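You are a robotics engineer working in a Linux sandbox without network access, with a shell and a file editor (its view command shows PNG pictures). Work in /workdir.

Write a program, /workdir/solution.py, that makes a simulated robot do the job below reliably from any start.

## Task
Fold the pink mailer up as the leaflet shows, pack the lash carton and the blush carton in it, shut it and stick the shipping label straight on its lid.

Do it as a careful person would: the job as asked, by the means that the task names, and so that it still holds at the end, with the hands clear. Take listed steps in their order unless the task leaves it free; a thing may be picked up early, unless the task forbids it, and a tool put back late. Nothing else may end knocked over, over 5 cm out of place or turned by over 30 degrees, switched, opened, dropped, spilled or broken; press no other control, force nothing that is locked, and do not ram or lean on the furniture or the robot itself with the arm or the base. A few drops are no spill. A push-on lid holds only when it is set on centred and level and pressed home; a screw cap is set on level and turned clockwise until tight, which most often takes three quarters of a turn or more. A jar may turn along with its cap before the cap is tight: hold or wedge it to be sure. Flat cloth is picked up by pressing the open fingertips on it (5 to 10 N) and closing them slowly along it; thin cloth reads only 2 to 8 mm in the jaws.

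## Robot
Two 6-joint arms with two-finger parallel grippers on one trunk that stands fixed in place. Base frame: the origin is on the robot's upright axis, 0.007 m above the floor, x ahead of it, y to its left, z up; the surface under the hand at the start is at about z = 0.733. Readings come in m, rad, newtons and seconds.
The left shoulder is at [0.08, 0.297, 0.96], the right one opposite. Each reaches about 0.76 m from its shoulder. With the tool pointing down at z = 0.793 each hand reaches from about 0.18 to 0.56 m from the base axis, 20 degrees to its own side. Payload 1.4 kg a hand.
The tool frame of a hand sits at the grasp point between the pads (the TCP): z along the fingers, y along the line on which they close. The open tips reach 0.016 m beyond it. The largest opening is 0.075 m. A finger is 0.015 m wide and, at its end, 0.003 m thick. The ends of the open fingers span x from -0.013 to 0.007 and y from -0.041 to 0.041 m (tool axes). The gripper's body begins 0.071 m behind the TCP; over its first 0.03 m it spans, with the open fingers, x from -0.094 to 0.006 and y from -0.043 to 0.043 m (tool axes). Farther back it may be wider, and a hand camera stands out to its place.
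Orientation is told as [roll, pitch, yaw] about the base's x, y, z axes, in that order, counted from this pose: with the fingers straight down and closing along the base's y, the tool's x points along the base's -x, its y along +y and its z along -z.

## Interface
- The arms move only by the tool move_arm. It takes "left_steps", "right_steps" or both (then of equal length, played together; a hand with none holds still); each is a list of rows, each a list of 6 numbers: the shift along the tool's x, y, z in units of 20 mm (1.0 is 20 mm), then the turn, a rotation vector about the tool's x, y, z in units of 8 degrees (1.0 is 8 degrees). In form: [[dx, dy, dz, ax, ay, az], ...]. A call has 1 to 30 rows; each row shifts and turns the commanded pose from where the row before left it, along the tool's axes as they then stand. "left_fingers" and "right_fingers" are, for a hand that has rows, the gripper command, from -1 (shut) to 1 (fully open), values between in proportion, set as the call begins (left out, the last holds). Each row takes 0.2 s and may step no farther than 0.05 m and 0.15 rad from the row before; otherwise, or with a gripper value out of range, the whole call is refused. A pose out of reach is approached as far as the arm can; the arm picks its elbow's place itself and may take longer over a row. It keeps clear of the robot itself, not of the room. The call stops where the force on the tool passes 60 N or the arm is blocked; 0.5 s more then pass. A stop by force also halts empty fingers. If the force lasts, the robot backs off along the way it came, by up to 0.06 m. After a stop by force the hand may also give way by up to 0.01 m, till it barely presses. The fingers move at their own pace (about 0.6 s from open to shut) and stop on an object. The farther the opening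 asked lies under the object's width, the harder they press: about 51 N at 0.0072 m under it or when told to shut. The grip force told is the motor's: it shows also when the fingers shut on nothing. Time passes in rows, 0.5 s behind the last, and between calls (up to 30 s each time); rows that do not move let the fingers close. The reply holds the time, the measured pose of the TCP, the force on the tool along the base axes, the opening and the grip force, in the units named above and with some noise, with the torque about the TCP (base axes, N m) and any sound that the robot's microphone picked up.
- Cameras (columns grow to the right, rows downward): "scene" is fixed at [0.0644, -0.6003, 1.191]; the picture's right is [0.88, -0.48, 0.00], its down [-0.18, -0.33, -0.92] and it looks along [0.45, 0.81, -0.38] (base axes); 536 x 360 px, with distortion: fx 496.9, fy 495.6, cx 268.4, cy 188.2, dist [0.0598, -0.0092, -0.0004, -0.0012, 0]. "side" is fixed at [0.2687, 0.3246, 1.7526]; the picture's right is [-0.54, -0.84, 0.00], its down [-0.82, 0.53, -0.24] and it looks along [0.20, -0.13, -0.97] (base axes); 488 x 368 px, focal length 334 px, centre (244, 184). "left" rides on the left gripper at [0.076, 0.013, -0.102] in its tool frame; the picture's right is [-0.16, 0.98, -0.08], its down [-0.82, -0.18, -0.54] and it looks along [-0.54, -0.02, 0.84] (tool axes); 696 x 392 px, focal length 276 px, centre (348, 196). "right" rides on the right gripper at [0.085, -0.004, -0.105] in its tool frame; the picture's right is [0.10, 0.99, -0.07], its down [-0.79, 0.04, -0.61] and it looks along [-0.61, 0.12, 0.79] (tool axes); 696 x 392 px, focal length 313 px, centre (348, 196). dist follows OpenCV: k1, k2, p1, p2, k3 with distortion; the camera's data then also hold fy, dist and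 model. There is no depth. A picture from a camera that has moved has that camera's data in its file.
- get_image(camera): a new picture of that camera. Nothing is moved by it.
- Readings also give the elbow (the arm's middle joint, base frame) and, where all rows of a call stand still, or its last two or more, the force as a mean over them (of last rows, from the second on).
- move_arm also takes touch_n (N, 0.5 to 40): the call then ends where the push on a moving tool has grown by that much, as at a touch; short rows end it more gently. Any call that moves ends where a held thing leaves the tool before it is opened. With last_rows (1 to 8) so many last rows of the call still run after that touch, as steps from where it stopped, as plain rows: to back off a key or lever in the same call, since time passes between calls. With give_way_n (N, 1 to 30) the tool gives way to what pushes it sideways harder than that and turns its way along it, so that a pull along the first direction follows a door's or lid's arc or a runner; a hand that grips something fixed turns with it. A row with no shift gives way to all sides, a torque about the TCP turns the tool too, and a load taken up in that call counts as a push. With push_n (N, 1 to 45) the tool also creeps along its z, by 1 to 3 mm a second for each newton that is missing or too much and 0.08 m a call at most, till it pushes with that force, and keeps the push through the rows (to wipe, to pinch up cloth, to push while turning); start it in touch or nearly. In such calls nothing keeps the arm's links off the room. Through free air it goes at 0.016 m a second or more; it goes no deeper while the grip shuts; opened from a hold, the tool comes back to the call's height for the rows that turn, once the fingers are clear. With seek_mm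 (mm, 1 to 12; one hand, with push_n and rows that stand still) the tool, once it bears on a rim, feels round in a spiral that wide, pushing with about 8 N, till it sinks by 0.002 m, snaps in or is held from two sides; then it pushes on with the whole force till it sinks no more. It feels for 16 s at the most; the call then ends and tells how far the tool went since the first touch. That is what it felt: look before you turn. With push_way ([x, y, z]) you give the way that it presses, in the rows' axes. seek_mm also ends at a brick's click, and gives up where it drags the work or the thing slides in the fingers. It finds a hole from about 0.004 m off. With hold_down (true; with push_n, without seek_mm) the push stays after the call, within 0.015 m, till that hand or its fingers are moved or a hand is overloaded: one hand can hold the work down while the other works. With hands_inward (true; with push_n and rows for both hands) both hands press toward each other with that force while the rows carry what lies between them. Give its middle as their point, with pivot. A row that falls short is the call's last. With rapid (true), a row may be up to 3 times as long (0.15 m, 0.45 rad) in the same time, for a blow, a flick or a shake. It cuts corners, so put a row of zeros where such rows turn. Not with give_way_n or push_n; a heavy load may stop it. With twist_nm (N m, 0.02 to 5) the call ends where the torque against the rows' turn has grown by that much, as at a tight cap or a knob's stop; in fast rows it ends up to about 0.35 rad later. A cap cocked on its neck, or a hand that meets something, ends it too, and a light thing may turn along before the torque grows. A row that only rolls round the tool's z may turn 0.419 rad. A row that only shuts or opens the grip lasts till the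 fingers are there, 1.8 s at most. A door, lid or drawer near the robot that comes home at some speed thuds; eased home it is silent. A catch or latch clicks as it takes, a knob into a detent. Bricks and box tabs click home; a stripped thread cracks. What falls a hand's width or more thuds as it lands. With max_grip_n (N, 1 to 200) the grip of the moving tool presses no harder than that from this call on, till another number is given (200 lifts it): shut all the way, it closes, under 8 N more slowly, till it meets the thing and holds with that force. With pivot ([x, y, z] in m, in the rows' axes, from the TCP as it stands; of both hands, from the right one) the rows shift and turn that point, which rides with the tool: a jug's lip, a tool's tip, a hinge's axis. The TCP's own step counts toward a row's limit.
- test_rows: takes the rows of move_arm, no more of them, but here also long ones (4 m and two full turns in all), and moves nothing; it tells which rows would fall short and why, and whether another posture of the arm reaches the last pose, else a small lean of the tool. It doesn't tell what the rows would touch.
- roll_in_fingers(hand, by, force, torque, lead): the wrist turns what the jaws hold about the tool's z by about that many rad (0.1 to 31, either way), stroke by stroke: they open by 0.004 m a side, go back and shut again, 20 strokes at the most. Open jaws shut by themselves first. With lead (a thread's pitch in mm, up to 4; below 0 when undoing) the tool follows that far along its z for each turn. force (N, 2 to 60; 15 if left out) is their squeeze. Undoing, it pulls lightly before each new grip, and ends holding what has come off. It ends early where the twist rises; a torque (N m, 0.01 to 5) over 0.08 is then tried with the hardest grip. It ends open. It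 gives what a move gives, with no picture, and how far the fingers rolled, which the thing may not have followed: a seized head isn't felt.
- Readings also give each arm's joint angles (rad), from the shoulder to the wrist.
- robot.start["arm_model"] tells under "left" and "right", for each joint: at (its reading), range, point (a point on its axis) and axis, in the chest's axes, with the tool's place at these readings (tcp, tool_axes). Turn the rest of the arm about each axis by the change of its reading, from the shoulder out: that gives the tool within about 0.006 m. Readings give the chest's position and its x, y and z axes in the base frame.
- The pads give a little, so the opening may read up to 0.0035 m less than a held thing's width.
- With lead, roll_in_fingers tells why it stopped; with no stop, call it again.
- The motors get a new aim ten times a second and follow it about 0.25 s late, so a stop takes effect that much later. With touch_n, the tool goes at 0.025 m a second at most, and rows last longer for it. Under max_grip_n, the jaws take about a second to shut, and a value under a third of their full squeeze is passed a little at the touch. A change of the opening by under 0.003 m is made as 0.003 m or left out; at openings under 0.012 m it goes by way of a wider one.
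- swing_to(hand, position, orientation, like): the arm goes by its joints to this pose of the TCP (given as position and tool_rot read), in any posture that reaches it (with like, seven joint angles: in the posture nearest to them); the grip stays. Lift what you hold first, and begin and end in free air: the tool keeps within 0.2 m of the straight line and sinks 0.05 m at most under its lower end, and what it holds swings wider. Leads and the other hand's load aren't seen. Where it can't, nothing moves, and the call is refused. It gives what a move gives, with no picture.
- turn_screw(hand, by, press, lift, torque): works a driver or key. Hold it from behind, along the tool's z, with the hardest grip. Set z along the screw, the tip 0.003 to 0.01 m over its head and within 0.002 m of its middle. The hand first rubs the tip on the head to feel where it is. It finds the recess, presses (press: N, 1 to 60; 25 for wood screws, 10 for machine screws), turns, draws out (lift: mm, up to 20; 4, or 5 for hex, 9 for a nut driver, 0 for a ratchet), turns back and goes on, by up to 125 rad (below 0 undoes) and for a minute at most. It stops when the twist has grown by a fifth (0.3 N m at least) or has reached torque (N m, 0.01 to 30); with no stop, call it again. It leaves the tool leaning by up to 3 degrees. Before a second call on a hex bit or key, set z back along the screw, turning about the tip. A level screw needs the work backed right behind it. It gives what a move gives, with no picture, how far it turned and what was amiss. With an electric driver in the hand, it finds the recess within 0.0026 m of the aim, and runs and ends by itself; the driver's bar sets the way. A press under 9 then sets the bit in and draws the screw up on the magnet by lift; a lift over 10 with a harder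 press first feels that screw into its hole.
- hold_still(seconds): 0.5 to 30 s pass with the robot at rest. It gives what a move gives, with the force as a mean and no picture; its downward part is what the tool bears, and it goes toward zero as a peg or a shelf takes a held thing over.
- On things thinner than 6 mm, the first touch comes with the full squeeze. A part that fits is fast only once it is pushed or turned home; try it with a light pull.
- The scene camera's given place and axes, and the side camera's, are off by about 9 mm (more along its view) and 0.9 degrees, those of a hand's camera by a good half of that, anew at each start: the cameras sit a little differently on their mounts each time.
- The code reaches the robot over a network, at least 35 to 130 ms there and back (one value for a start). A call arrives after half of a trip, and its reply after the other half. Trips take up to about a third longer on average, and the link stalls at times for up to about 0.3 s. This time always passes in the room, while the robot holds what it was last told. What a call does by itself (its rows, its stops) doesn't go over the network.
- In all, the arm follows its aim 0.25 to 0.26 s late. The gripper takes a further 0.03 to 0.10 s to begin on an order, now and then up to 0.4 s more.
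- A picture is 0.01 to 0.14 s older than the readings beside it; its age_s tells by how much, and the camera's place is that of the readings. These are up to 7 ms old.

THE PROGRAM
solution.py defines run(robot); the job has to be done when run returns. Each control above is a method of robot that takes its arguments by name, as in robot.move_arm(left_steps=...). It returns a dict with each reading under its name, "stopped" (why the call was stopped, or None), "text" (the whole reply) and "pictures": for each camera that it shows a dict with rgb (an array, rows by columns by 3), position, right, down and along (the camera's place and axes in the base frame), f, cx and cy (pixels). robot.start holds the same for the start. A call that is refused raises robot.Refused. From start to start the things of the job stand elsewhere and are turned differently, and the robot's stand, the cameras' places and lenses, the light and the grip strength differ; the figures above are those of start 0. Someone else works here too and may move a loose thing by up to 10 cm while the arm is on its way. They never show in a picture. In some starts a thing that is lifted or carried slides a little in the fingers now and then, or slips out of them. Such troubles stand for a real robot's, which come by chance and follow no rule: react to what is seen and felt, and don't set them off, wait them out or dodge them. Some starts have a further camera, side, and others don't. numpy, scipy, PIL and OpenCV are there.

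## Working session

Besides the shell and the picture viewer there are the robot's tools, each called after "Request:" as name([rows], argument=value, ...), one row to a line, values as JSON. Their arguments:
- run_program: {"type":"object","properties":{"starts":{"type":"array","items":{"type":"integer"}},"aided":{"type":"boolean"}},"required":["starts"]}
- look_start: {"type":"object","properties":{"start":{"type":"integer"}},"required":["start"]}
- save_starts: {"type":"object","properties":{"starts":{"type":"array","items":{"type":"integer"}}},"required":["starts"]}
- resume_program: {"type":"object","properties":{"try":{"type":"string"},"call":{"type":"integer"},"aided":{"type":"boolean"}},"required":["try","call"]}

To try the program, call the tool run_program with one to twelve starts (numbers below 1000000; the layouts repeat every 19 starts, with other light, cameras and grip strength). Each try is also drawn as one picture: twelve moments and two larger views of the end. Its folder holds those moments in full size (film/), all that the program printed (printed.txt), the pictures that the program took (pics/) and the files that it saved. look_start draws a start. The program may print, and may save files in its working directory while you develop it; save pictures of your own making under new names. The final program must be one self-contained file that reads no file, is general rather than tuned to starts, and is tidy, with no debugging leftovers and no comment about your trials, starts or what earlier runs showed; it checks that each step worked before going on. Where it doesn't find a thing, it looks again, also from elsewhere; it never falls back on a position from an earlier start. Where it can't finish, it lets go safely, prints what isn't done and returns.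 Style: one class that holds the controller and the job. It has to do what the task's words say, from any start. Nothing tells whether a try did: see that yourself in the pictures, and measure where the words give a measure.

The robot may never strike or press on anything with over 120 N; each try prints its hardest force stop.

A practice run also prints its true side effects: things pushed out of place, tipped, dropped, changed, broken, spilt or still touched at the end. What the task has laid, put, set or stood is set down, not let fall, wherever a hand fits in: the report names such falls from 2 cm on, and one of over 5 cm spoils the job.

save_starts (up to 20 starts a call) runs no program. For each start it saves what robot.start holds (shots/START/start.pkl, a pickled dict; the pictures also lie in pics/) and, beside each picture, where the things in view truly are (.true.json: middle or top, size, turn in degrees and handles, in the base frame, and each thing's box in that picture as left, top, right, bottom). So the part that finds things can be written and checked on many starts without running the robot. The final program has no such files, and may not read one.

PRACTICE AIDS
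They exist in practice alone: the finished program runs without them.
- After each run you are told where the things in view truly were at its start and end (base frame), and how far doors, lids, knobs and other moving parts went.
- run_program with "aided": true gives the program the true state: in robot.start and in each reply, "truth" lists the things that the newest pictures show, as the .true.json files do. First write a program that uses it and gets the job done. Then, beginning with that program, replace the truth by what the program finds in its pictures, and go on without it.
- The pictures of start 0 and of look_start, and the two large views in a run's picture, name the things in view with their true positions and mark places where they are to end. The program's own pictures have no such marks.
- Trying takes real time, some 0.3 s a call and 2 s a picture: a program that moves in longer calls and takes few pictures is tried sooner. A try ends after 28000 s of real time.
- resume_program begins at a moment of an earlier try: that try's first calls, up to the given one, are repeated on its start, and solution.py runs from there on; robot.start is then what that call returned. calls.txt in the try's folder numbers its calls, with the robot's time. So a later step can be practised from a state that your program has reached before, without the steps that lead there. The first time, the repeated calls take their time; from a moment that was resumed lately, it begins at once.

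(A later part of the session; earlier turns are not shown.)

```bash
cd /workdir && cat src/e_fold.py
```

```text
    # ---------------------------------------------------------------- path points on the mailer

    def near(self, hand, place, along, camera=(0, -1, 0), push=(0, 0, 0), pad=(0, 0, 0), on=BASE, at=None):
        """A path point in the mailer's frame, given for the left hand and mirrored for the right.

        pad leads from place to the middle of the jaws; on is a panel's frame that carries it all along.
        """
        mirror = np.diag([SIDE[hand], 1, 1])
        flip = mirror @ on[:3, :3]
        rot = aimed(flip @ along, flip @ camera)
        shift = rot[:, 1] * np.sign(rot[:, 1] @ flip @ pad) * np.linalg.norm(pad)
        return spot(self.box, mirror @ carry(on, place) + shift, rot, mirror @ push, None if at is None else mirror @ at)

    def place_of(self, hand):
        """Where a hand's fingertips are in the mailer's frame, mirrored for the right hand."""
        return carry(invert(self.box), self.tip(hand)[:3, 3]) * [SIDE[hand], 1, 1]

    def shifted(self, hand, by):
        """The path point, without a push, that lies by so much (mailer's axes, mirrored) from the hand's goal."""
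        return pose(self.box[:3, :3] @ (np.array([SIDE[hand], 1, 1]) * by)) @ self.goal[hand][0], SLACK

    def rise(self, hand, height=110):
        """Path points that take the load off a hand and raise it clear of the walls."""
        return [self.shifted(hand, (0, 0, 0)), self.shifted(hand, (0, -10, max(0, height - self.place_of(hand)[2])))]

    def stand_by(self, hand):
        return self.near(hand, (-200, -10, 150), slant(20, 25), slant(90, -120))

    def hold_down(self, hand, x, y, along, camera, force=24, height=45):
        """Presses the mailer on the table with shut fingers."""
        point = lambda z, push=0: self.near(hand, (x, y, z), along, camera, (0, 0, -push))
        rise = [self.shifted(hand, (0, 0, z)) for z in (0, max(0, height - self.place_of(hand)[2]))]
        self.move(fingers={hand: 0}, speed=200, **{hand: rise + [point(height), point(8), point(4), point(4, force)]})

    def let_go(self, hand, back=(0, 0, 100), width=None):
        """Takes the load off a hand, opens it to width and draws it back."""
        self.move(fingers=None if width is None else {hand: width},
                  **{hand: [self.shifted(hand, by) for by in ((0, 0, 0), (0, 0, 0), back)]})

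    def grip(self, hand, force=200):
        """Shuts the jaws where they are; gives the width of what they hold."""
        self.move(fingers={hand: 0}, squeeze=force, **{hand: [self.goal[hand]] * (2 if force > 50 else 4)})
        return self.opening(hand)

    # ---------------------------------------------------------------- folding the tray

    def by_edge(self, hand, crease, y, pitch=0.0):
        """Gives a function for path points on arcs about the crease of a side panel that lies flat."""
        def arc(radius, angle, lean, inward=0, lift=0, pad=0, z=0):
            c, s = np.cos(angle * DEG), np.sin(angle * DEG)
            return self.near(hand, (crease - radius * c, y, z + radius * s), slant(lean, 0) + [0, pitch, 0], pad=(pad, 0, 0),
                             push=(inward * c + lift * s, 0, lift * c - inward * s))
        return arc

    def prise(self, hand, arc, length, top=46):
        """Bends a flat side panel up by its cut edge, so that it stays ajar; tells whether the finger held on."""
        self.move(fingers={hand: 0}, speed=200, **{hand: [arc(length + 8, 0, 3, z=z) for z in (60, 8)]})
        path = [arc(length + 8, 0, 3, 0, -4)] * 2 + [arc(length + 4, 0, 3, 3, -4), arc(length, 0, 3, 6, -4), arc(length, 0, 3, 5.5, -1)]
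        path += [arc(length, a, 3 - 0.4 * a, 5.5, 1.6 * min(1, a / 13)) for a in np.array([0, 0.1, 0.25, 0.5, 0.75, 1]) * top]
        self.move(speed=100, **{hand: path})
        held = np.linalg.norm(self.tip(hand)[:3, 3] - path[-1][0][:3, 3]) < 14
        status(self, f"V {held}", hand)
        self.move(fingers={hand: 0}, **{hand: [arc(length + 2, top - 6, -10), arc(length + 20, top - 16, 5)]})
        return held

    def pinch(self, hand, arc, length, depth=26):
        """Gets a finger under a panel that is ajar and pinches it."""
        self.move(fingers={hand: 30}, **{hand: [arc(length + 20, 16, 35, pad=15), arc(length + 12, 0, 48, pad=15, z=10)]})
        status(self, "before", hand)
        self.move(speed=60, **{hand: [arc(length - 10, 0, 48, 1, 0, 15, z=9)]})
        status(self, "in", hand)
        self.move(speed=80, **{hand: [arc(length - 14, 28, 48, 2, 1, 15), arc(length - depth, 42, 48, 1, 1, 15)]})
        status(self, "under", hand)
        self.move(fingers={hand: 0}, squeeze=200, speed=40, **{hand: [arc(length - depth, 42, 48)]})
        status(self, "grip", hand)
        return self.opening(hand) > 1

    def on_front_wall(self, hand, angle, push=(0, 0, 0), back=0, lift=0, x=-45, lean=30, draw=1 / 3):
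        """The path point at which a hand has the front wall between its jaws."""
        along = slant(90, 90 - lean)
        return self.near(hand, (x, -82.5, CARD / 2) - back * along, along, (-1, 0, 0), push,
                         on=pose((0, -lift * draw, lift)) @ folded({"front": angle})["front"])

    def on_lid(self, hand, angle, push=(0, 0, 0), depth=17, lift=0, tilt=0, dip=28, rake=0, gap=0, wall=None, at=None):
        """The path point at which a hand has the lid's wing between its jaws, the floor tilted about its front edge."""
        wall = angle if wall is None else wall
        frame = pose((0, -56.5 - lift / 3, lift), turn(0, tilt * DEG)) @ pose((0, 56.5, 0))
        frame = frame @ folded({"back": wall - tilt, "lid": angle - wall})["lid"]
        along = turn(1, rake * DEG) @ slant(90, -dip)
        return self.near(hand, (-96, 184, CARD / 2) + depth * along, along, (0, -1, 0), push, (0, 0, gap / 2), frame, at)

    def raise_front_wall(self):
        """Pulls the front wall up by its left ear and takes it over with the right hand."""
        self.hold_down("right", 0, 26, slant(32, 2), slant(90, -192), 25); status(self, "hold", "right")
        for _ in range(4):
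            if self.prise("left", self.by_edge("left", -95, -82), 52):
                if self.pinch("left", self.by_edge("left", -95, -90, 0.45), 52):
                    break
        else:
            raise RuntimeError("no ear")
        place = self.place_of("left")

        def on_ear(angle, push, back=0):
            along = unit(slant(48, 0) + [0, 0.45, 0])
            return self.near("left", place - back * along, along, push=push, on=folded({"front": angle})["front"])

        self.move(left=[on_ear(15, (0, 0.5, 2)), on_ear(32, (0, 1, 1.5)), on_ear(52, (0, 1, 1)), on_ear(52, (0, 0, -3))]); status(self, 50, "left")
        self.move(fingers={"right": 34}, speed=200, right=self.rise("right", 80) + [self.on_front_wall("right", 56, back=66)]); status(self, "over", "left")
        self.move(speed=100, right=[self.on_front_wall("right", 50, back=55), self.on_front_wall("right", 50)]); snap(self, "f")
        self.grip("right"); status(self, "pinch", "right")
        self.move(fingers={"left": 26}, left=[on_ear(50, (0, 0, 0), back) for back in (0, 0, 0, 50)]); status(self, "off", "left")

    def raise_back_wall(self):
        """Swings the blank up by its lid, which creases the front wall; then takes the lid and creases the back wall."""
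        lid = lambda *a, **k: self.on_lid("left", *a, **k)
        wall = lambda *a, **k: self.on_front_wall("right", *a, **k)
        low = lambda x, y, z: self.near("left", (x, y, z), slant(53, 12), pad=(0, 0, 36))
        self.move(fingers={"left": 72}, speed=200, right=[wall(angle, lift=z) for angle, z in ((45, 0), (42, 60), (48, 150))],
                  left=[self.shifted("left", (-20, 0, 40)), low(-200, 120, 70), low(-195, 105, 7)]); status(self, "by", "left"); snap(self, "b")
        self.move(speed=100, left=[low(-96, 116, 7)]); status(self, "in", "left"); snap(self, "b")
        stages = ((55, 110, -6, 0, 1.0, -18, 27, 66), (66, 70, 8, 15, 1.2, -14, 27, 24), (78, 30, 28, 35, 1.4, -4, 27, 6), (80, 15, 50, 58, 1.4, 12, 22, 6),
                  (70, 15, 68, 76, 1.4, 22, 15, 6), (62, 15, 80, 90, 1.6, 30, 11, 6))
        pulls = [stage[4] * slant(180 + stage[3], 90) for stage in stages]
        for (front, lift, tilt, angle, _, dip, rake, gap), pull in zip(stages, pulls):
            self.move(fingers={"left": gap + 3}, left=[lid(angle, pull, 0, lift, tilt, dip, rake, gap)], right=[wall(front, -pull, lift=lift)]); status(self, "swung", "left", "right"); angle==58 and snap(self, "b",.8,(0,20,110))
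        self.grip("left"); status(self, "lid", "left", "right")
        self.note(self.robot.hold_still(seconds=7)); status(self, "held", "left")
        depth = self.place_of("left")[0] + 96 + self.place_of("right")[0] + 45
        wing = lambda angle, pull, press, lift=0, tilt=0: lid(angle, (0, -pull, -press), depth, lift, tilt, 30, 11)
        self.move(left=[wing(90, 3, 1, 15, 78), wing(90, 3, 2, 15, 62)], right=[wall(66, (0, 3, 1), lift=15), wall(86, (0, 3, 2), lift=15)]); status(self, "crease", "left", "right")
        self.move(left=[wing(90, 3, 4, 12, 45), wing(90, 3, 4, 8, 22), wing(88, 2, 4)],
                  right=[wall(angle, (0, pull, up), lift=z) for angle, pull, up, z in ((80, 3, 4, 12), (80, 3, 3, 8), (84, 1.5, -1, 0))]); status(self, "down", "left", "right"); snap(self, "l")
        self.move(left=[wing(84, 0.5, 7)], right=[wall(84)])
        self.move(fingers={"right": 30}, right=[wall(84, back=back) for back in (0, 0, 60)] + [self.stand_by("right")]); status(self, "off", "right")
        self.move(left=[wing(100, 1, 8), wing(115, 1, 7), wing(132, 0.5, 6)]); status(self, "over", "left"); snap(self, "f")
        self.note(self.robot.hold_still(seconds=5))
        self.move(left=[wing(120, 0, 3), wing(100, 0, 2), wing(80, 0, 1)]); status(self, "back", "left")

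    def on_lid_corner(self, hand, wall, lid=0, press=0, pull=0, back=0):
        along = slant(90, -45)
        return self.near(hand, (-74, 194, CARD / 2) - back * along, along, (0, -1, 0), (0, -pull, -press),
                         on=folded({"back": wall, "lid": lid})["lid"], at=(-25, 56, 120))

    def hold_lid(self, hand):
        self.move(fingers={hand: 30}, **{hand: [self.shifted(hand, (0, 0, 0))] * 2})
        relocate(self)
        self.move(**{hand: [self.on_lid_corner(hand, self.angles["back"], self.angles["lid"], back=back) for back in (30, 0)]}); status(self, "deep", hand)
        self.grip(hand)
        self.move(**{hand: [self.on_lid_corner(hand, 84, press=1)]})

    def bear_down(self, hand, point):
        """Sets the mailer down lightly, so that it comes to rest unstrained, and then presses it on the table."""
        self.move(**{hand: [(point[0], point[1] / 8)] * 3 + [point]}); status(self, "hold", hand)

    def carry_box(self, hand, target):
        up = self.shifted(hand, (0, 0, 50))
        self.move(**{hand: [up, (target @ invert(self.box) @ up[0], SLACK)]})
        self.box = target

    def fold_ear(self, hand, wall):
        way, name = 1 if wall == "back" else -1, f"left {wall} ear"
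        keys = ((self.angles[wall], 46, -10, -72), (88, 49, 50, -42), (88, 48, 84, -97), (85, 51, 87, -87)) if way > 0 else (
            (self.angles[wall], 32, 35, -150), (92, 32, 28, -135), (88, 32, 15, -125), (80, 32, 5, -120))

        def point(angle, pull=0, gap=4, up=0, radius=39):
            tilt, lean, heading, camera = (np.interp(angle, (0, 55, 95, 140), values) for values in zip(*keys))
            frame = folded({wall: tilt, name: angle})[name]
            return self.near(hand, carry(frame, (-95 - radius, way * (76 + 7 * way), -gap)) + [0, 0, up], slant(lean, heading), slant(90, camera), frame[:3, :3] @ [pull / 4, 0, pull])
        start = min(40, self.angles[f"{hand} {wall} ear"])
        self.move(fingers={hand: 0}, speed=200, **{hand: [point(0, 0, 5, 60, 90), point(min(0, start), 0, 19 + 5 * way, 6, 72), point(start, 0, 19 + 5 * way, 4)]}); status(self, "at", hand)
        self.move(speed=100, **{hand: [point(a, 2.5) for a in (15, 35, 55, 75, 95)]}); status(self, 90, hand)
        self.move(speed=100, **{hand: [point(120, 2.5)] + [point(150, 2.5)] * 3}); status(self, 140, hand); snap(self, "t")
        self.move(**{hand: [point(125, 1), point(100, up=8), point(75, up=14), point(60, gap=14, up=16)]}); status(self, "off", hand)
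        self.let_go(hand, (-70, 0, 30))

    def on_strip(self, hand, outer, ridge, radius, lean, pull=0, gap=0, z=-3, pitch=0.55):
        frame = folded({"left outer": outer, "left top": ridge / 2, "left inner": ridge / 2})["left inner"]
        return self.near(hand, carry(frame, (-168 - radius, -12, z)), slant(lean, 0) + [0, pitch, 0], push=frame[:3, :3] @ [0, 0, pull], pad=(-gap / 2, 0, 0))

    def crease_front_wall(self, hand):
        """Presses the front wall hard over the floor, so that it springs back no farther than upright."""
        def point(angle, push=0, gap=4):
            place = carry(folded({"front": angle})["front"], (-45, -108, -gap))
            return self.near(hand, place, slant(25, 20), (-1, -0.3, 0), push * slant(min(90, 190 - 1.1 * angle), 90))
        self.move(fingers={hand: 0}, speed=200, **{hand: [self.near(hand, (-45, -95, 110), slant(25, 20), (-1, -0.3, 0)), point(75, gap=16)]})
        self.move(speed=80, **{hand: [point(90, 2, 0), point(110, 4, 0), point(130, 6, 0), point(142, 10, 0)]}); status(self, 10, hand)
        self.move(speed=80, **{hand: [point(146, 18, 0)]}); status(self, 18, hand)
        self.move(speed=80, **{hand: [point(150, 26, 0)]}); status(self, 26, hand); snap(self, "r")
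        self.note(self.robot.hold_still(seconds=6)); status(self, "held", hand)
        self.move(speed=80, **{hand: [point(140, 5, 0), point(120, 2), point(100), point(80, gap=12)]}); status(self, "off", hand)
        self.let_go(hand, (-40, -10, 60))

    def right_front_wall(self, hand):
        """Pushes the front wall upright."""
        point = lambda y, z, push=0: self.near(hand, (-70, y, z), slant(35, 60), slant(90, -150), (0, push, 0))
        self.move(speed=200, **{hand: [point(-100, 90), point(-95, 50)]})
        self.move(speed=80, **{hand: [point(-60, 50, 2), point(-56, 50, 3), point(-56, 50, 3), point(-80, 50), point(-95, 90)]}); status(self, "upright", hand)

    def roll_side(self, hand):
        point = lambda *a: self.on_strip(hand, *a)
        other = OTHER[hand]
        hold, up = self.goal[other], self.shifted(other, (0, 0, 55))
        under = lambda x, z: self.near(hand, (x, 0, z), slant(50, 0) + [0, 0.4, 0])
        self.move(fingers={hand: 0}, speed=200, **{hand: [under(-250, 90), under(-255, 9)], other: [up]}); status(self, "lifted", other); snap(self, "F")
        self.move(**{hand: [under(-208, 9)]}); status(self, "at", hand)
        self.bear_down(other, hold); relocate(self)
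        self.move(**{hand: [point(15, 4, 38, 52, 1.2), point(30, 4, 35, 48, 1.5)]}); status(self, "down", hand, other); snap(self, "f")
        self.move(**{hand: [point(a, 4, 35, 60 - a / 2.2, 1.5) for a in (40, 55, 70, 90)]}); status(self, "up", hand); snap(self, "f")
        self.move(fingers={hand: 64}, **{hand: [point(90, 12, 37, 18, 1.8, g) for g in (10, 37, 64)]}); status(self, "open", hand)
        self.move(**{hand: [point(90, a, 42, 18, 4, 64) for a in (30, 55)]}); status(self, 55, hand)
        self.move(fingers={hand: 58}, **{hand: [point(90, a, 38, 8, 4, 58) for a in (80, 105)]}); status(self, 105, hand); snap(self, "f")
        astride = lambda z, gap, press=0, y=-12, pitch=0.55: self.near(hand, (-100 + gap / 2, y, z), (0, pitch, -1), push=(0, 0, -press))
        for gap, z, press in ((48, 39, 5), (38, 26, 5), (29, 17, 1)):
            self.move(fingers={hand: gap}, squeeze=200, **{hand: [astride(z, gap, press, 12 - gap / 2, 0.8 - gap / 200)]}); status(self, gap, hand)
        self.move(fingers={hand: 0}, squeeze=16, **{hand: [astride(20, 10, -1, 2, 0.7)] * 3}); status(self, "soft", hand)
        self.move(fingers={hand: 0}, squeeze=7, **{hand: [astride(14, 10, press, 2, 0.7) for press in (14, 14, 14, 0)]}); status(self, "pressed", hand)

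    def leave_side(self, hand):
        self.move(fingers={hand: 40}, **{hand: [self.shifted(hand, by) for by in ((0, 0, 0), (0, 0, 0), (0, -20, 90))]}); status(self, "off", hand)

    def press_ridges(self, *hands):
        """Presses the tabs of rolled sides home."""
        point = lambda hand, z, press=0: self.near(hand, (-93, -8, z), slant(24, 0), (-1, 0, 0), (0, 0, -press))
        self.move(fingers={hand: 30 for hand in hands}, **{hand: [self.near(hand, (-150, -25, 115), slant(24, 0), (-1, 0, 0)), point(hand, 90), point(hand, 74)] for hand in hands})
        self.settle(*hands)
        for press in (6, 15, 25):
            self.move(**{hand: [point(hand, 66, press)] * 2 for hand in hands}); status(self, press, *hands)
        self.move(**{hand: [point(hand, 68), point(hand, 100)] for hand in hands}); status(self, "off")
```

```bash
cd /workdir && cat src/f_lid.py dev/e10.py dev/devlib.py; cat b.sh m.sh l.sh f.sh build.sh
```

```text
    # ---------------------------------------------------------------- the lid

    def hold_front_wall(self, hand):
        point = lambda **k: self.on_front_wall(hand, 90, x=-42, lean=36, **k)
        self.move(fingers={hand: 30}, speed=200, **{hand: [point(lift=70, draw=0), point()]})
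        self.grip(hand)
        self.move(**{hand: [point(push=(0, 0, -12.5))]}); status(self, "hold", hand)

    def leave_front_wall(self, hand):
        self.let_go(hand, (0, 0, 75), 30)

    def fold_wing(self, hand):
        keys = ((52, 5, -110), (52, 7, -105), (45, 32, -160), (45, 35, -180))

        def point(angle, push=0, gap=3, radius=38, up=0):
            lean, heading, camera = (np.interp(angle, (0, 55, 110, 155), values) for values in zip(*keys))
            frame = folded({"back": 90, "lid": self.angles["lid"] + 2 * push * np.cos(angle * DEG), "left wing": angle})["left wing"]
            return self.near(hand, carry(frame, (-87.2 - radius, 169 + up, -gap)), slant(lean, heading), slant(90, camera), frame[:3, :3] @ [push / 5, 0, push])
        self.move(fingers={hand: 0}, speed=200, **{hand: [point(0, 0, -50, 85), point(0, 0, 18, 75), point(0, 0, 16)]}); status(self, "at", hand)
        self.move(speed=100, **{hand: [point(a, 4.2) for a in (15, 40, 65, 90)]}); status(self, 90, hand)
        self.move(speed=100, **{hand: [point(115, 4.2), point(135, 4.5), point(150, 6.5)]}); status(self, 150, hand); snap(self, "t")
        self.note(self.robot.hold_still(seconds=5)); status(self, "held", hand)
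        self.move(**{hand: [point(130, 2), point(105), point(80, 0, 12), point(80, 0, 50)]}); status(self, "off", hand)

    def fold_tuck(self, hand):
        def point(angle, lid, back=0):
            along = slant(90, -65)
            return self.near(hand, (-55, 258, CARD / 2) - back * along, along, (-1, 0, 0), on=folded({"back": 90, "lid": lid, "tuck": angle})["tuck"])
        lid = self.angles["lid"]
        self.move(fingers={hand: 36}, speed=200, **{hand: [self.near(hand, (-170, 10, 220), slant(35, 10), (-1, 0, 0)), self.near(hand, (-115, 56 - 2.7 * lid, 215), slant(30, 0), (-1, 0, 0)), point(0, lid)]}); status(self, "at", hand)
        self.grip(hand)
        self.move(**{hand: [point(a, -5) for a in (20, 45, 70, 92)]}); status(self, 90, hand); snap(self, "l")
        self.move(**{hand: [point(70, -3), point(45, 0)]}); status(self, 45, hand)
        self.move(fingers={hand: 36}, **{hand: [point(45, 0, back) for back in (0, 0, 55)]}); status(self, "off", hand)

    def on_tuck(self, hand, lid, tuck, moments=(0, 0), gap=2):
        """The path point at which a fingertip on the tuck bends the lid's and the tuck's creases with these moments."""
        frames = folded({"back": 90, "lid": lid, "tuck": tuck})
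        place = carry(frames["tuck"], (0, 267, -gap))
        levers = place - carry(frames["lid"], [(0, 119.4, CARD / 2), (0, 229.2, CARD / 2)])
        push = np.linalg.solve(levers[:, :0:-1] * [-1, 1], moments)
        return self.near(hand, place, slant(np.interp(lid + tuck, (50, 165), (10, 55)), 90) + [0.4, 0, 0], (-1, 0, 0), (0, *push))

    def shut_lid(self, hand):
        other, point = OTHER[hand], lambda *a, **k: self.on_tuck(hand, *a, **k)
        behind = lambda y, z, push=0, x=0: self.near(other, (x, y, z), slant(40, -15), (-1, 0, 0), (0, -push, 0))
        lid, tuck = self.angles["lid"], self.angles["tuck"]
        self.move(fingers={hand: 0, other: 0}, speed=200, **{hand: [point(lid, tuck, gap=25)], other: [self.near(other, (-170, 20, 120), slant(35, 0), (-1, 0, 0))]}); status(self, "over", hand)
        self.move(speed=80, **{hand: [point(lid, tuck), point(5, 70, (130, 95)), point(13, 85, (280, 170))]}); status(self, 13, hand)
        self.move(speed=80, **{hand: [point(25, 76, (290, 130)), point(44, 68, (290, 105))]}); status(self, 44, hand)
        self.move(**{other: [behind(85, 100, 0, -130), behind(80, 55), behind(62, 45)]}); status(self, "behind", other); snap(self, "l")
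        for stage in ((46, 85, (280, 210)), (48, 100, (280, 270)), (52, 114, (280, 280)), (62, 113, (280, 270)), (69, 109, (380, 240))):
            goal = point(*stage)
            self.move(speed=60, **{hand: [goal], other: [behind(62, 45, 0.8 * goal[1][0] @ self.box[:3, 1])]}); status(self, stage[0], hand, other)
        snap(self, "l")
        top = lambda y, z, press=0: self.near(hand, (0, y, z), slant(30, 90) + [0.4, 0, 0], (-1, 0, 0), (0, 0, -press))
        self.move(**{hand: [point(69, 104, gap=20), top(-70, 125), top(-38, 115)], other: [behind(62, 45)]}); status(self, "free", hand)
        self.move(speed=60, **{hand: [top(-38, 85, 5), top(-42, 67, 8)]}); status(self, "shut", hand)
        self.note(self.robot.hold_still(seconds=7)); status(self, "held", hand)
        self.move(**{hand: [top(-42, 70), top(-50, 140)], other: [behind(75, 50), behind(80, 130)]}); status(self, "off", hand)
def relocate(j):
    j.look('side'); status(j,'seen'); j.box=j.gauge@true_box(j.robot.fresh); j.box[2,3]=j.table; j.angles=true_angles(j.robot.T)
def teleport(j,x,y,d):
    for h in SIDE: j.let_go(h,(-40,0,80))
    j.box=level_pose(x,y,j.table,(d-90)*DEG); r=j.robot.rep; q=r.d.qpos; q[0]=2
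    j.move(speed=300,**{h:[j.hover(h,330,220,180,yaw=-20)] for h in SIDE})
    q[:3]=x/1e3,y/1e3,r.z; q[3:7]=np.cos((d-90)*DEG/2),0,0,np.sin((d-90)*DEG/2); j.note(j.robot.hold_still(seconds=.5)); r.touch={}
def steps(j):
    def front():
        j.move(speed=250,**{h:[j.stand_by(h)] for h in SIDE}); j.look('left'); j.raise_front_wall()
    yield 'front',front
    yield 'back',j.raise_back_wall
    yield 'poseR',lambda:(j.hold_lid('left'),j.carry_box('left',level_pose(420,170,j.table,-92*DEG)),j.bear_down('left',j.on_lid_corner('left',84,2,12.5)))
    yield 'crease',lambda:j.crease_front_wall('right')
    yield 'rears',lambda:(j.fold_ear('right','back'),j.fold_ear('right','front'),j.right_front_wall('right'))
    yield 'rside',lambda:(j.bear_down('left',j.on_lid_corner('left',86,3,12.5,1.5)),j.roll_side('right'))
    def swap():
        j.grip('right')
        j.move(fingers={'left':30},left=[j.shifted('left',(0,0,0))]*2+[j.shifted('left',(-90,0,30)),j.near('left',(-260,-30,170),slant(25,20),slant(90,-110))]); status(j,'free','right')
        j.carry_box('right',level_pose(420,0,j.table,-88*DEG)); j.bear_down('right',j.near('right',(-95,2,10),(0,0.7,-1),push=(0,0,-12.5)))
    yield 'swap',swap
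    yield 'lears',lambda:(j.fold_ear('left','back'),j.fold_ear('left','front'))
    yield 'lside',lambda:j.roll_side('left')
    yield 'tray',lambda:(j.leave_side('left'),j.leave_side('right'),j.move(**{h:[j.stand_by(h)] for h in SIDE}))
    yield 'ridges',lambda:j.press_ridges(*SIDE)
    yield 'rwing',lambda:(j.hold_front_wall('left'),j.fold_wing('right'),j.leave_front_wall('left'),j.let_go('left',(-90,0,0)))
    yield 'lwing',lambda:(j.hold_front_wall('right'),j.fold_wing('left'))
    yield 'tuck',lambda:(j.fold_tuck('left'),j.leave_front_wall('right'))
    yield 'shut',lambda:j.shut_lid('left')
def make_tray(j):
    j.move(speed=250,**{h:[j.stand_by(h)] for h in SIDE}); r=j.robot.rep
    for i,k in enumerate(r.names):
        if k not in('lid','tuck') and 'wing' not in k: r.d.qpos[r.q[i]]=np.pi/2; r.relax[i]=9
    r.play(.3); j.note(j.robot.hold_still(seconds=.5)); relocate(j); keep(j,'tray')

# ======================= development only =======================
import pickle, time, os, sys, traceback
np.set_printoptions(precision=1,suppress=True,linewidth=220)
_f=None; _p=print
def dprint(*a,**k):
    global _f
    if not os.path.basename(os.getcwd())[:3].isdigit(): return _p(*a,**k)
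    if _f is None: _f=open('out.txt','w')
    _p(*a,**k,file=_f,flush=True)
class Rec:
    def __init__(s,robot):
        s.rep=None; s.opt={}; s.r=robot; s.start=robot.start; s.Refused=robot.Refused; s.log=[('start',{},robot.start,None)]; s.job=None; s.n=0; s.T={}; s.upd(robot.start)
    def upd(s,r):
        s.fresh={t['name']:t for t in r.get('truth') or []}; s.T.update(s.fresh)
    def __getattr__(s,name):
        def f(**k):
            r=getattr(s.r,name)(**k); s.n+=1; s.upd(r); q=dict(r); q['n']=s.n
            if q.get('pictures') and not s.rep: q['pictures']={c:{**p,'rgb':cv2.imencode('.png',p['rgb'])[1]} for c,p in q['pictures'].items()}
            s.log.append((name,k,q,pickle.dumps({a:getattr(s.job,a,None) for a in('aim','goal','box','angles')}) if s.job else None))
            e=[l for l in r['text'].split('\n') if l and not l.startswith(('left_','right_','chest','time','taken')) and 'joints allow' not in l]
            if e and name!='test_rows': dprint('   !',s.n,r.get('time'),e)
            return r
        return f
    def save(s): pickle.dump(s.log,open('log.pkl','wb'))
TRUE_NAME={k:'pink mailer '+{'front':'front wall','back':'back wall','tuck':'tuck flap'}.get(k,k).replace('outer','outer wall').replace('inner','inner wall').replace('top','wall top').replace('wing','lid wing') for k in PANELS if k!='floor'}
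def true_angles(T): return {k:T[n]['now'] for k,n in TRUE_NAME.items() if n in T}
BENT={}
def bent(j,h,g):
    a=np.linalg.norm(to_rotvec(g[:3,:3]))/DEG
    if a>2: BENT[h[0]]=max(BENT.get(h[0],0),round(a))
def snap(j,*a,**k):
    if j.robot.rep: j.robot.rep.snap(*a,**k)
def short(n): return ''.join(w[0] for w in n.split()[2:])
def true_box(T):
    m=T['pink mailer']; y=m['yaw']*DEG
    for n in('outer wall',):
        a,b=T.get('pink mailer right '+n),T.get('pink mailer left '+n)
        if a and b and 'pivot' in a: d=np.array(a['pivot'])-b['pivot']; y=np.arctan2(d[1],d[0])
    return level_pose(*(np.array(m['centre'])*1e3-[0,0,1.35]),y)
def status(j,tag='',*hands):
    R=j.robot; s=f'[{R.n} {j.reading["time"]}] {tag}'
    for h in hands: s+=f' {h[0]}{carry(invert(j.box),j.tip(h)[:3,3]).round()} F{(j.box[:3,:3].T@j.force(h)).round()} w{j.opening(h):.1f}'
    if 'pink mailer' in R.fresh and j.box is not None:
        d=invert(j.box)@getattr(j,'gauge',BASE)@true_box(R.fresh); s+=f' box{d[:3,3].round()} {yaw_of(d)/DEG:.0f}'+(f' tilt{R.fresh["pink mailer"]["tilt"]}' if R.fresh["pink mailer"]["tilt"] else '')
    s+=' '+' '.join(f"{short(n)}={t['now']:.0f}" for n,t in sorted(R.fresh.items()) if 'now' in t and abs(t['now'])>2.5)
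    if BENT: s+=f' BENT{BENT}'; BENT.clear()
    if R.rep: s+=' | '+' '.join(f'{k}:{f:.0f}'.replace(' ','_') for k,f in R.rep.touch.items() if f>.3); R.rep.touch={}
    dprint(s.replace('.  ',' ').replace('. ',' ').replace('.]',']').replace('  ',' '))
def keep(j,tag):
    d={k:v for k,v in j.__dict__.items() if k not in('robot',)}; d['reading']={k:v for k,v in d['reading'].items() if k!='pictures'}
    if j.robot.rep: return j.robot.opt.get('nokeep') or pickle.dump((j.robot.rep.state(),d),open(f'/workdir/st/{tag}.pkl','wb'))
    pickle.dump((j.robot.n,tag,d),open(f'state_{j.robot.n}_{tag}.pkl','wb')); dprint('== state',j.robot.n,tag)
def make_job(robot):
    """fresh job, or the kept state that matches a resumed moment"""
    import glob
    R=Rec(robot)
    if robot.start.get('time',1)==0: j=MailerJob(R); R.job=j; return j,None
    st=robot.start; late=st['text'].startswith('taken')
    if late: st=robot.hold_still(seconds=.5)
    for f in sorted(glob.glob('/workdir/runs/*/state_*.pkl'),reverse=True):
        n,tag,d=pickle.load(open(f,'rb')); r=d['reading']
        if abs(r['time']-st['time'])<.25+3*late and all(np.abs(np.array(r[k])-st[k]).max()<.003 for k in('left_position','right_position')):
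            j=MailerJob.__new__(MailerJob); j.__dict__.update(d); upgrade(j); j.robot=R; j.reading=st; R.job=j; R.n=n; dprint('resumed',f); return j,tag
    raise Exception('no state '+str({k:v for k,v in st.items() if k in ('time','left_position','right_position')}))
def rpy(r,p,y): return Rotation.from_euler('xyz',[r,p,y],degrees=True).as_matrix()@DOWN
def run(robot):
    j,tag=make_job(robot)
    try: experiment(j,tag)
    except Exception: dprint(' <'.join(f'{f.name}:{f.lineno}' for f in traceback.extract_tb(sys.exc_info()[2])[:0:-1]),repr(sys.exc_info()[1])[:150])
    finally: j.robot.save()
def replay(run):
    """job (from the run's or its parent's kept state) and its views"""
    import glob
    L=pickle.load(open(run+'/log.pkl','rb')); fs=sorted(glob.glob(run+'/state_*.pkl'),key=lambda f:int(f.split('state_')[1].split('_')[0]))
    first=open(run+'/out.txt').readline()
    if first.startswith('resumed'): fs=[first.split()[1]]
    j=MailerJob.__new__(MailerJob); j.__dict__.update(pickle.load(open(fs[0],'rb'))[2]); V=[]; T={}
    for name,k,r,st in L:
        if 'left_position' in r: j.reading=r
        if st: j.__dict__.update(pickle.loads(st))
        fresh={t['name']:t for t in r.get('truth') or []}; T={**T,**fresh}
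        if name=='get_image':
            c=k['camera']; v=dict(r['pictures'][c],name=c,n=r['n'],T=T,fresh=fresh,reading=j.reading,box=j.box,angles=getattr(j,'angles',None)); v['rgb']=cv2.imdecode(v['rgb'],1)
            if c in SIDE: v.update(joints=j.read_joints(c),eye=j.tool(c)@j.mount[c])
            else: v['eye']=j.fixed_eye[c]
            V.append(v)
    return j,V,L
def dirn(lean,az): return np.array([np.sin(lean*DEG)*np.cos(az*DEG),np.sin(lean*DEG)*np.sin(az*DEG),-np.cos(lean*DEG)])
def upgrade(j):
    if not hasattr(j,'load'): j.load={h:SLACK for h in SIDE}; j.goal={h:(g[0],SLACK) for h,g in j.goal.items()}
#!/bin/bash
# b.sh K : dev build that runs K steps
cd /workdir; K=$1 ./build.sh dev/e10.py dev/chain.py
#!/bin/bash
cd /workdir; ./build.sh dev/e10.py dev/chain.py && python3 rep.py "$@" | sed 's/[LR].tip>floor:[12].//; s/box. *-*0 -*0 -*0. -*0//' | cut -c1-230
#!/bin/bash
# terse log of the last real run; $1 = optional tag filter
cd /workdir; ./last.sh | grep -v "\] seen" | grep -E "\] (${1:-.*}) |Error|!|==|##|UTC" | sed -E 's/ [lr](lw|fe|be)=-?[0-9]\b//g; s/ [lr][bf]e=(8[6-9]|9[0-4])//g' | cut -c1-170
#!/bin/bash
# terse view of a log: only lines whose tag matches $1, contacts only if not tip/pad/fing
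grep -E "\] ($1) |Error|!|took" | sed -E 's/[LR]\.(tip|pad|fing)>(left|right|front|back|lid|floor)[a-z_]*:[0-9]+ ?//g; s/ [lr][bf]e=(8[5-9]|9[0-4])//g; s/ (r|l)(iw|ow|wt)=(8[7-9]|9[0-3])//g' | cut -c1-200
#!/bin/bash
# build.sh exp.py : dev build ; build.sh : final
cd /workdir
if [ -n "$1" ]; then cat src/[a-y]_*.py dev/devlib.py $@ > solution.py; echo "K=${K:-99}" >> solution.py; cat src/[a-y]_*.py dev/devlib.py > lib.py; else cat src/*.py > solution.py; fi
python3 -m py_compile solution.py
```

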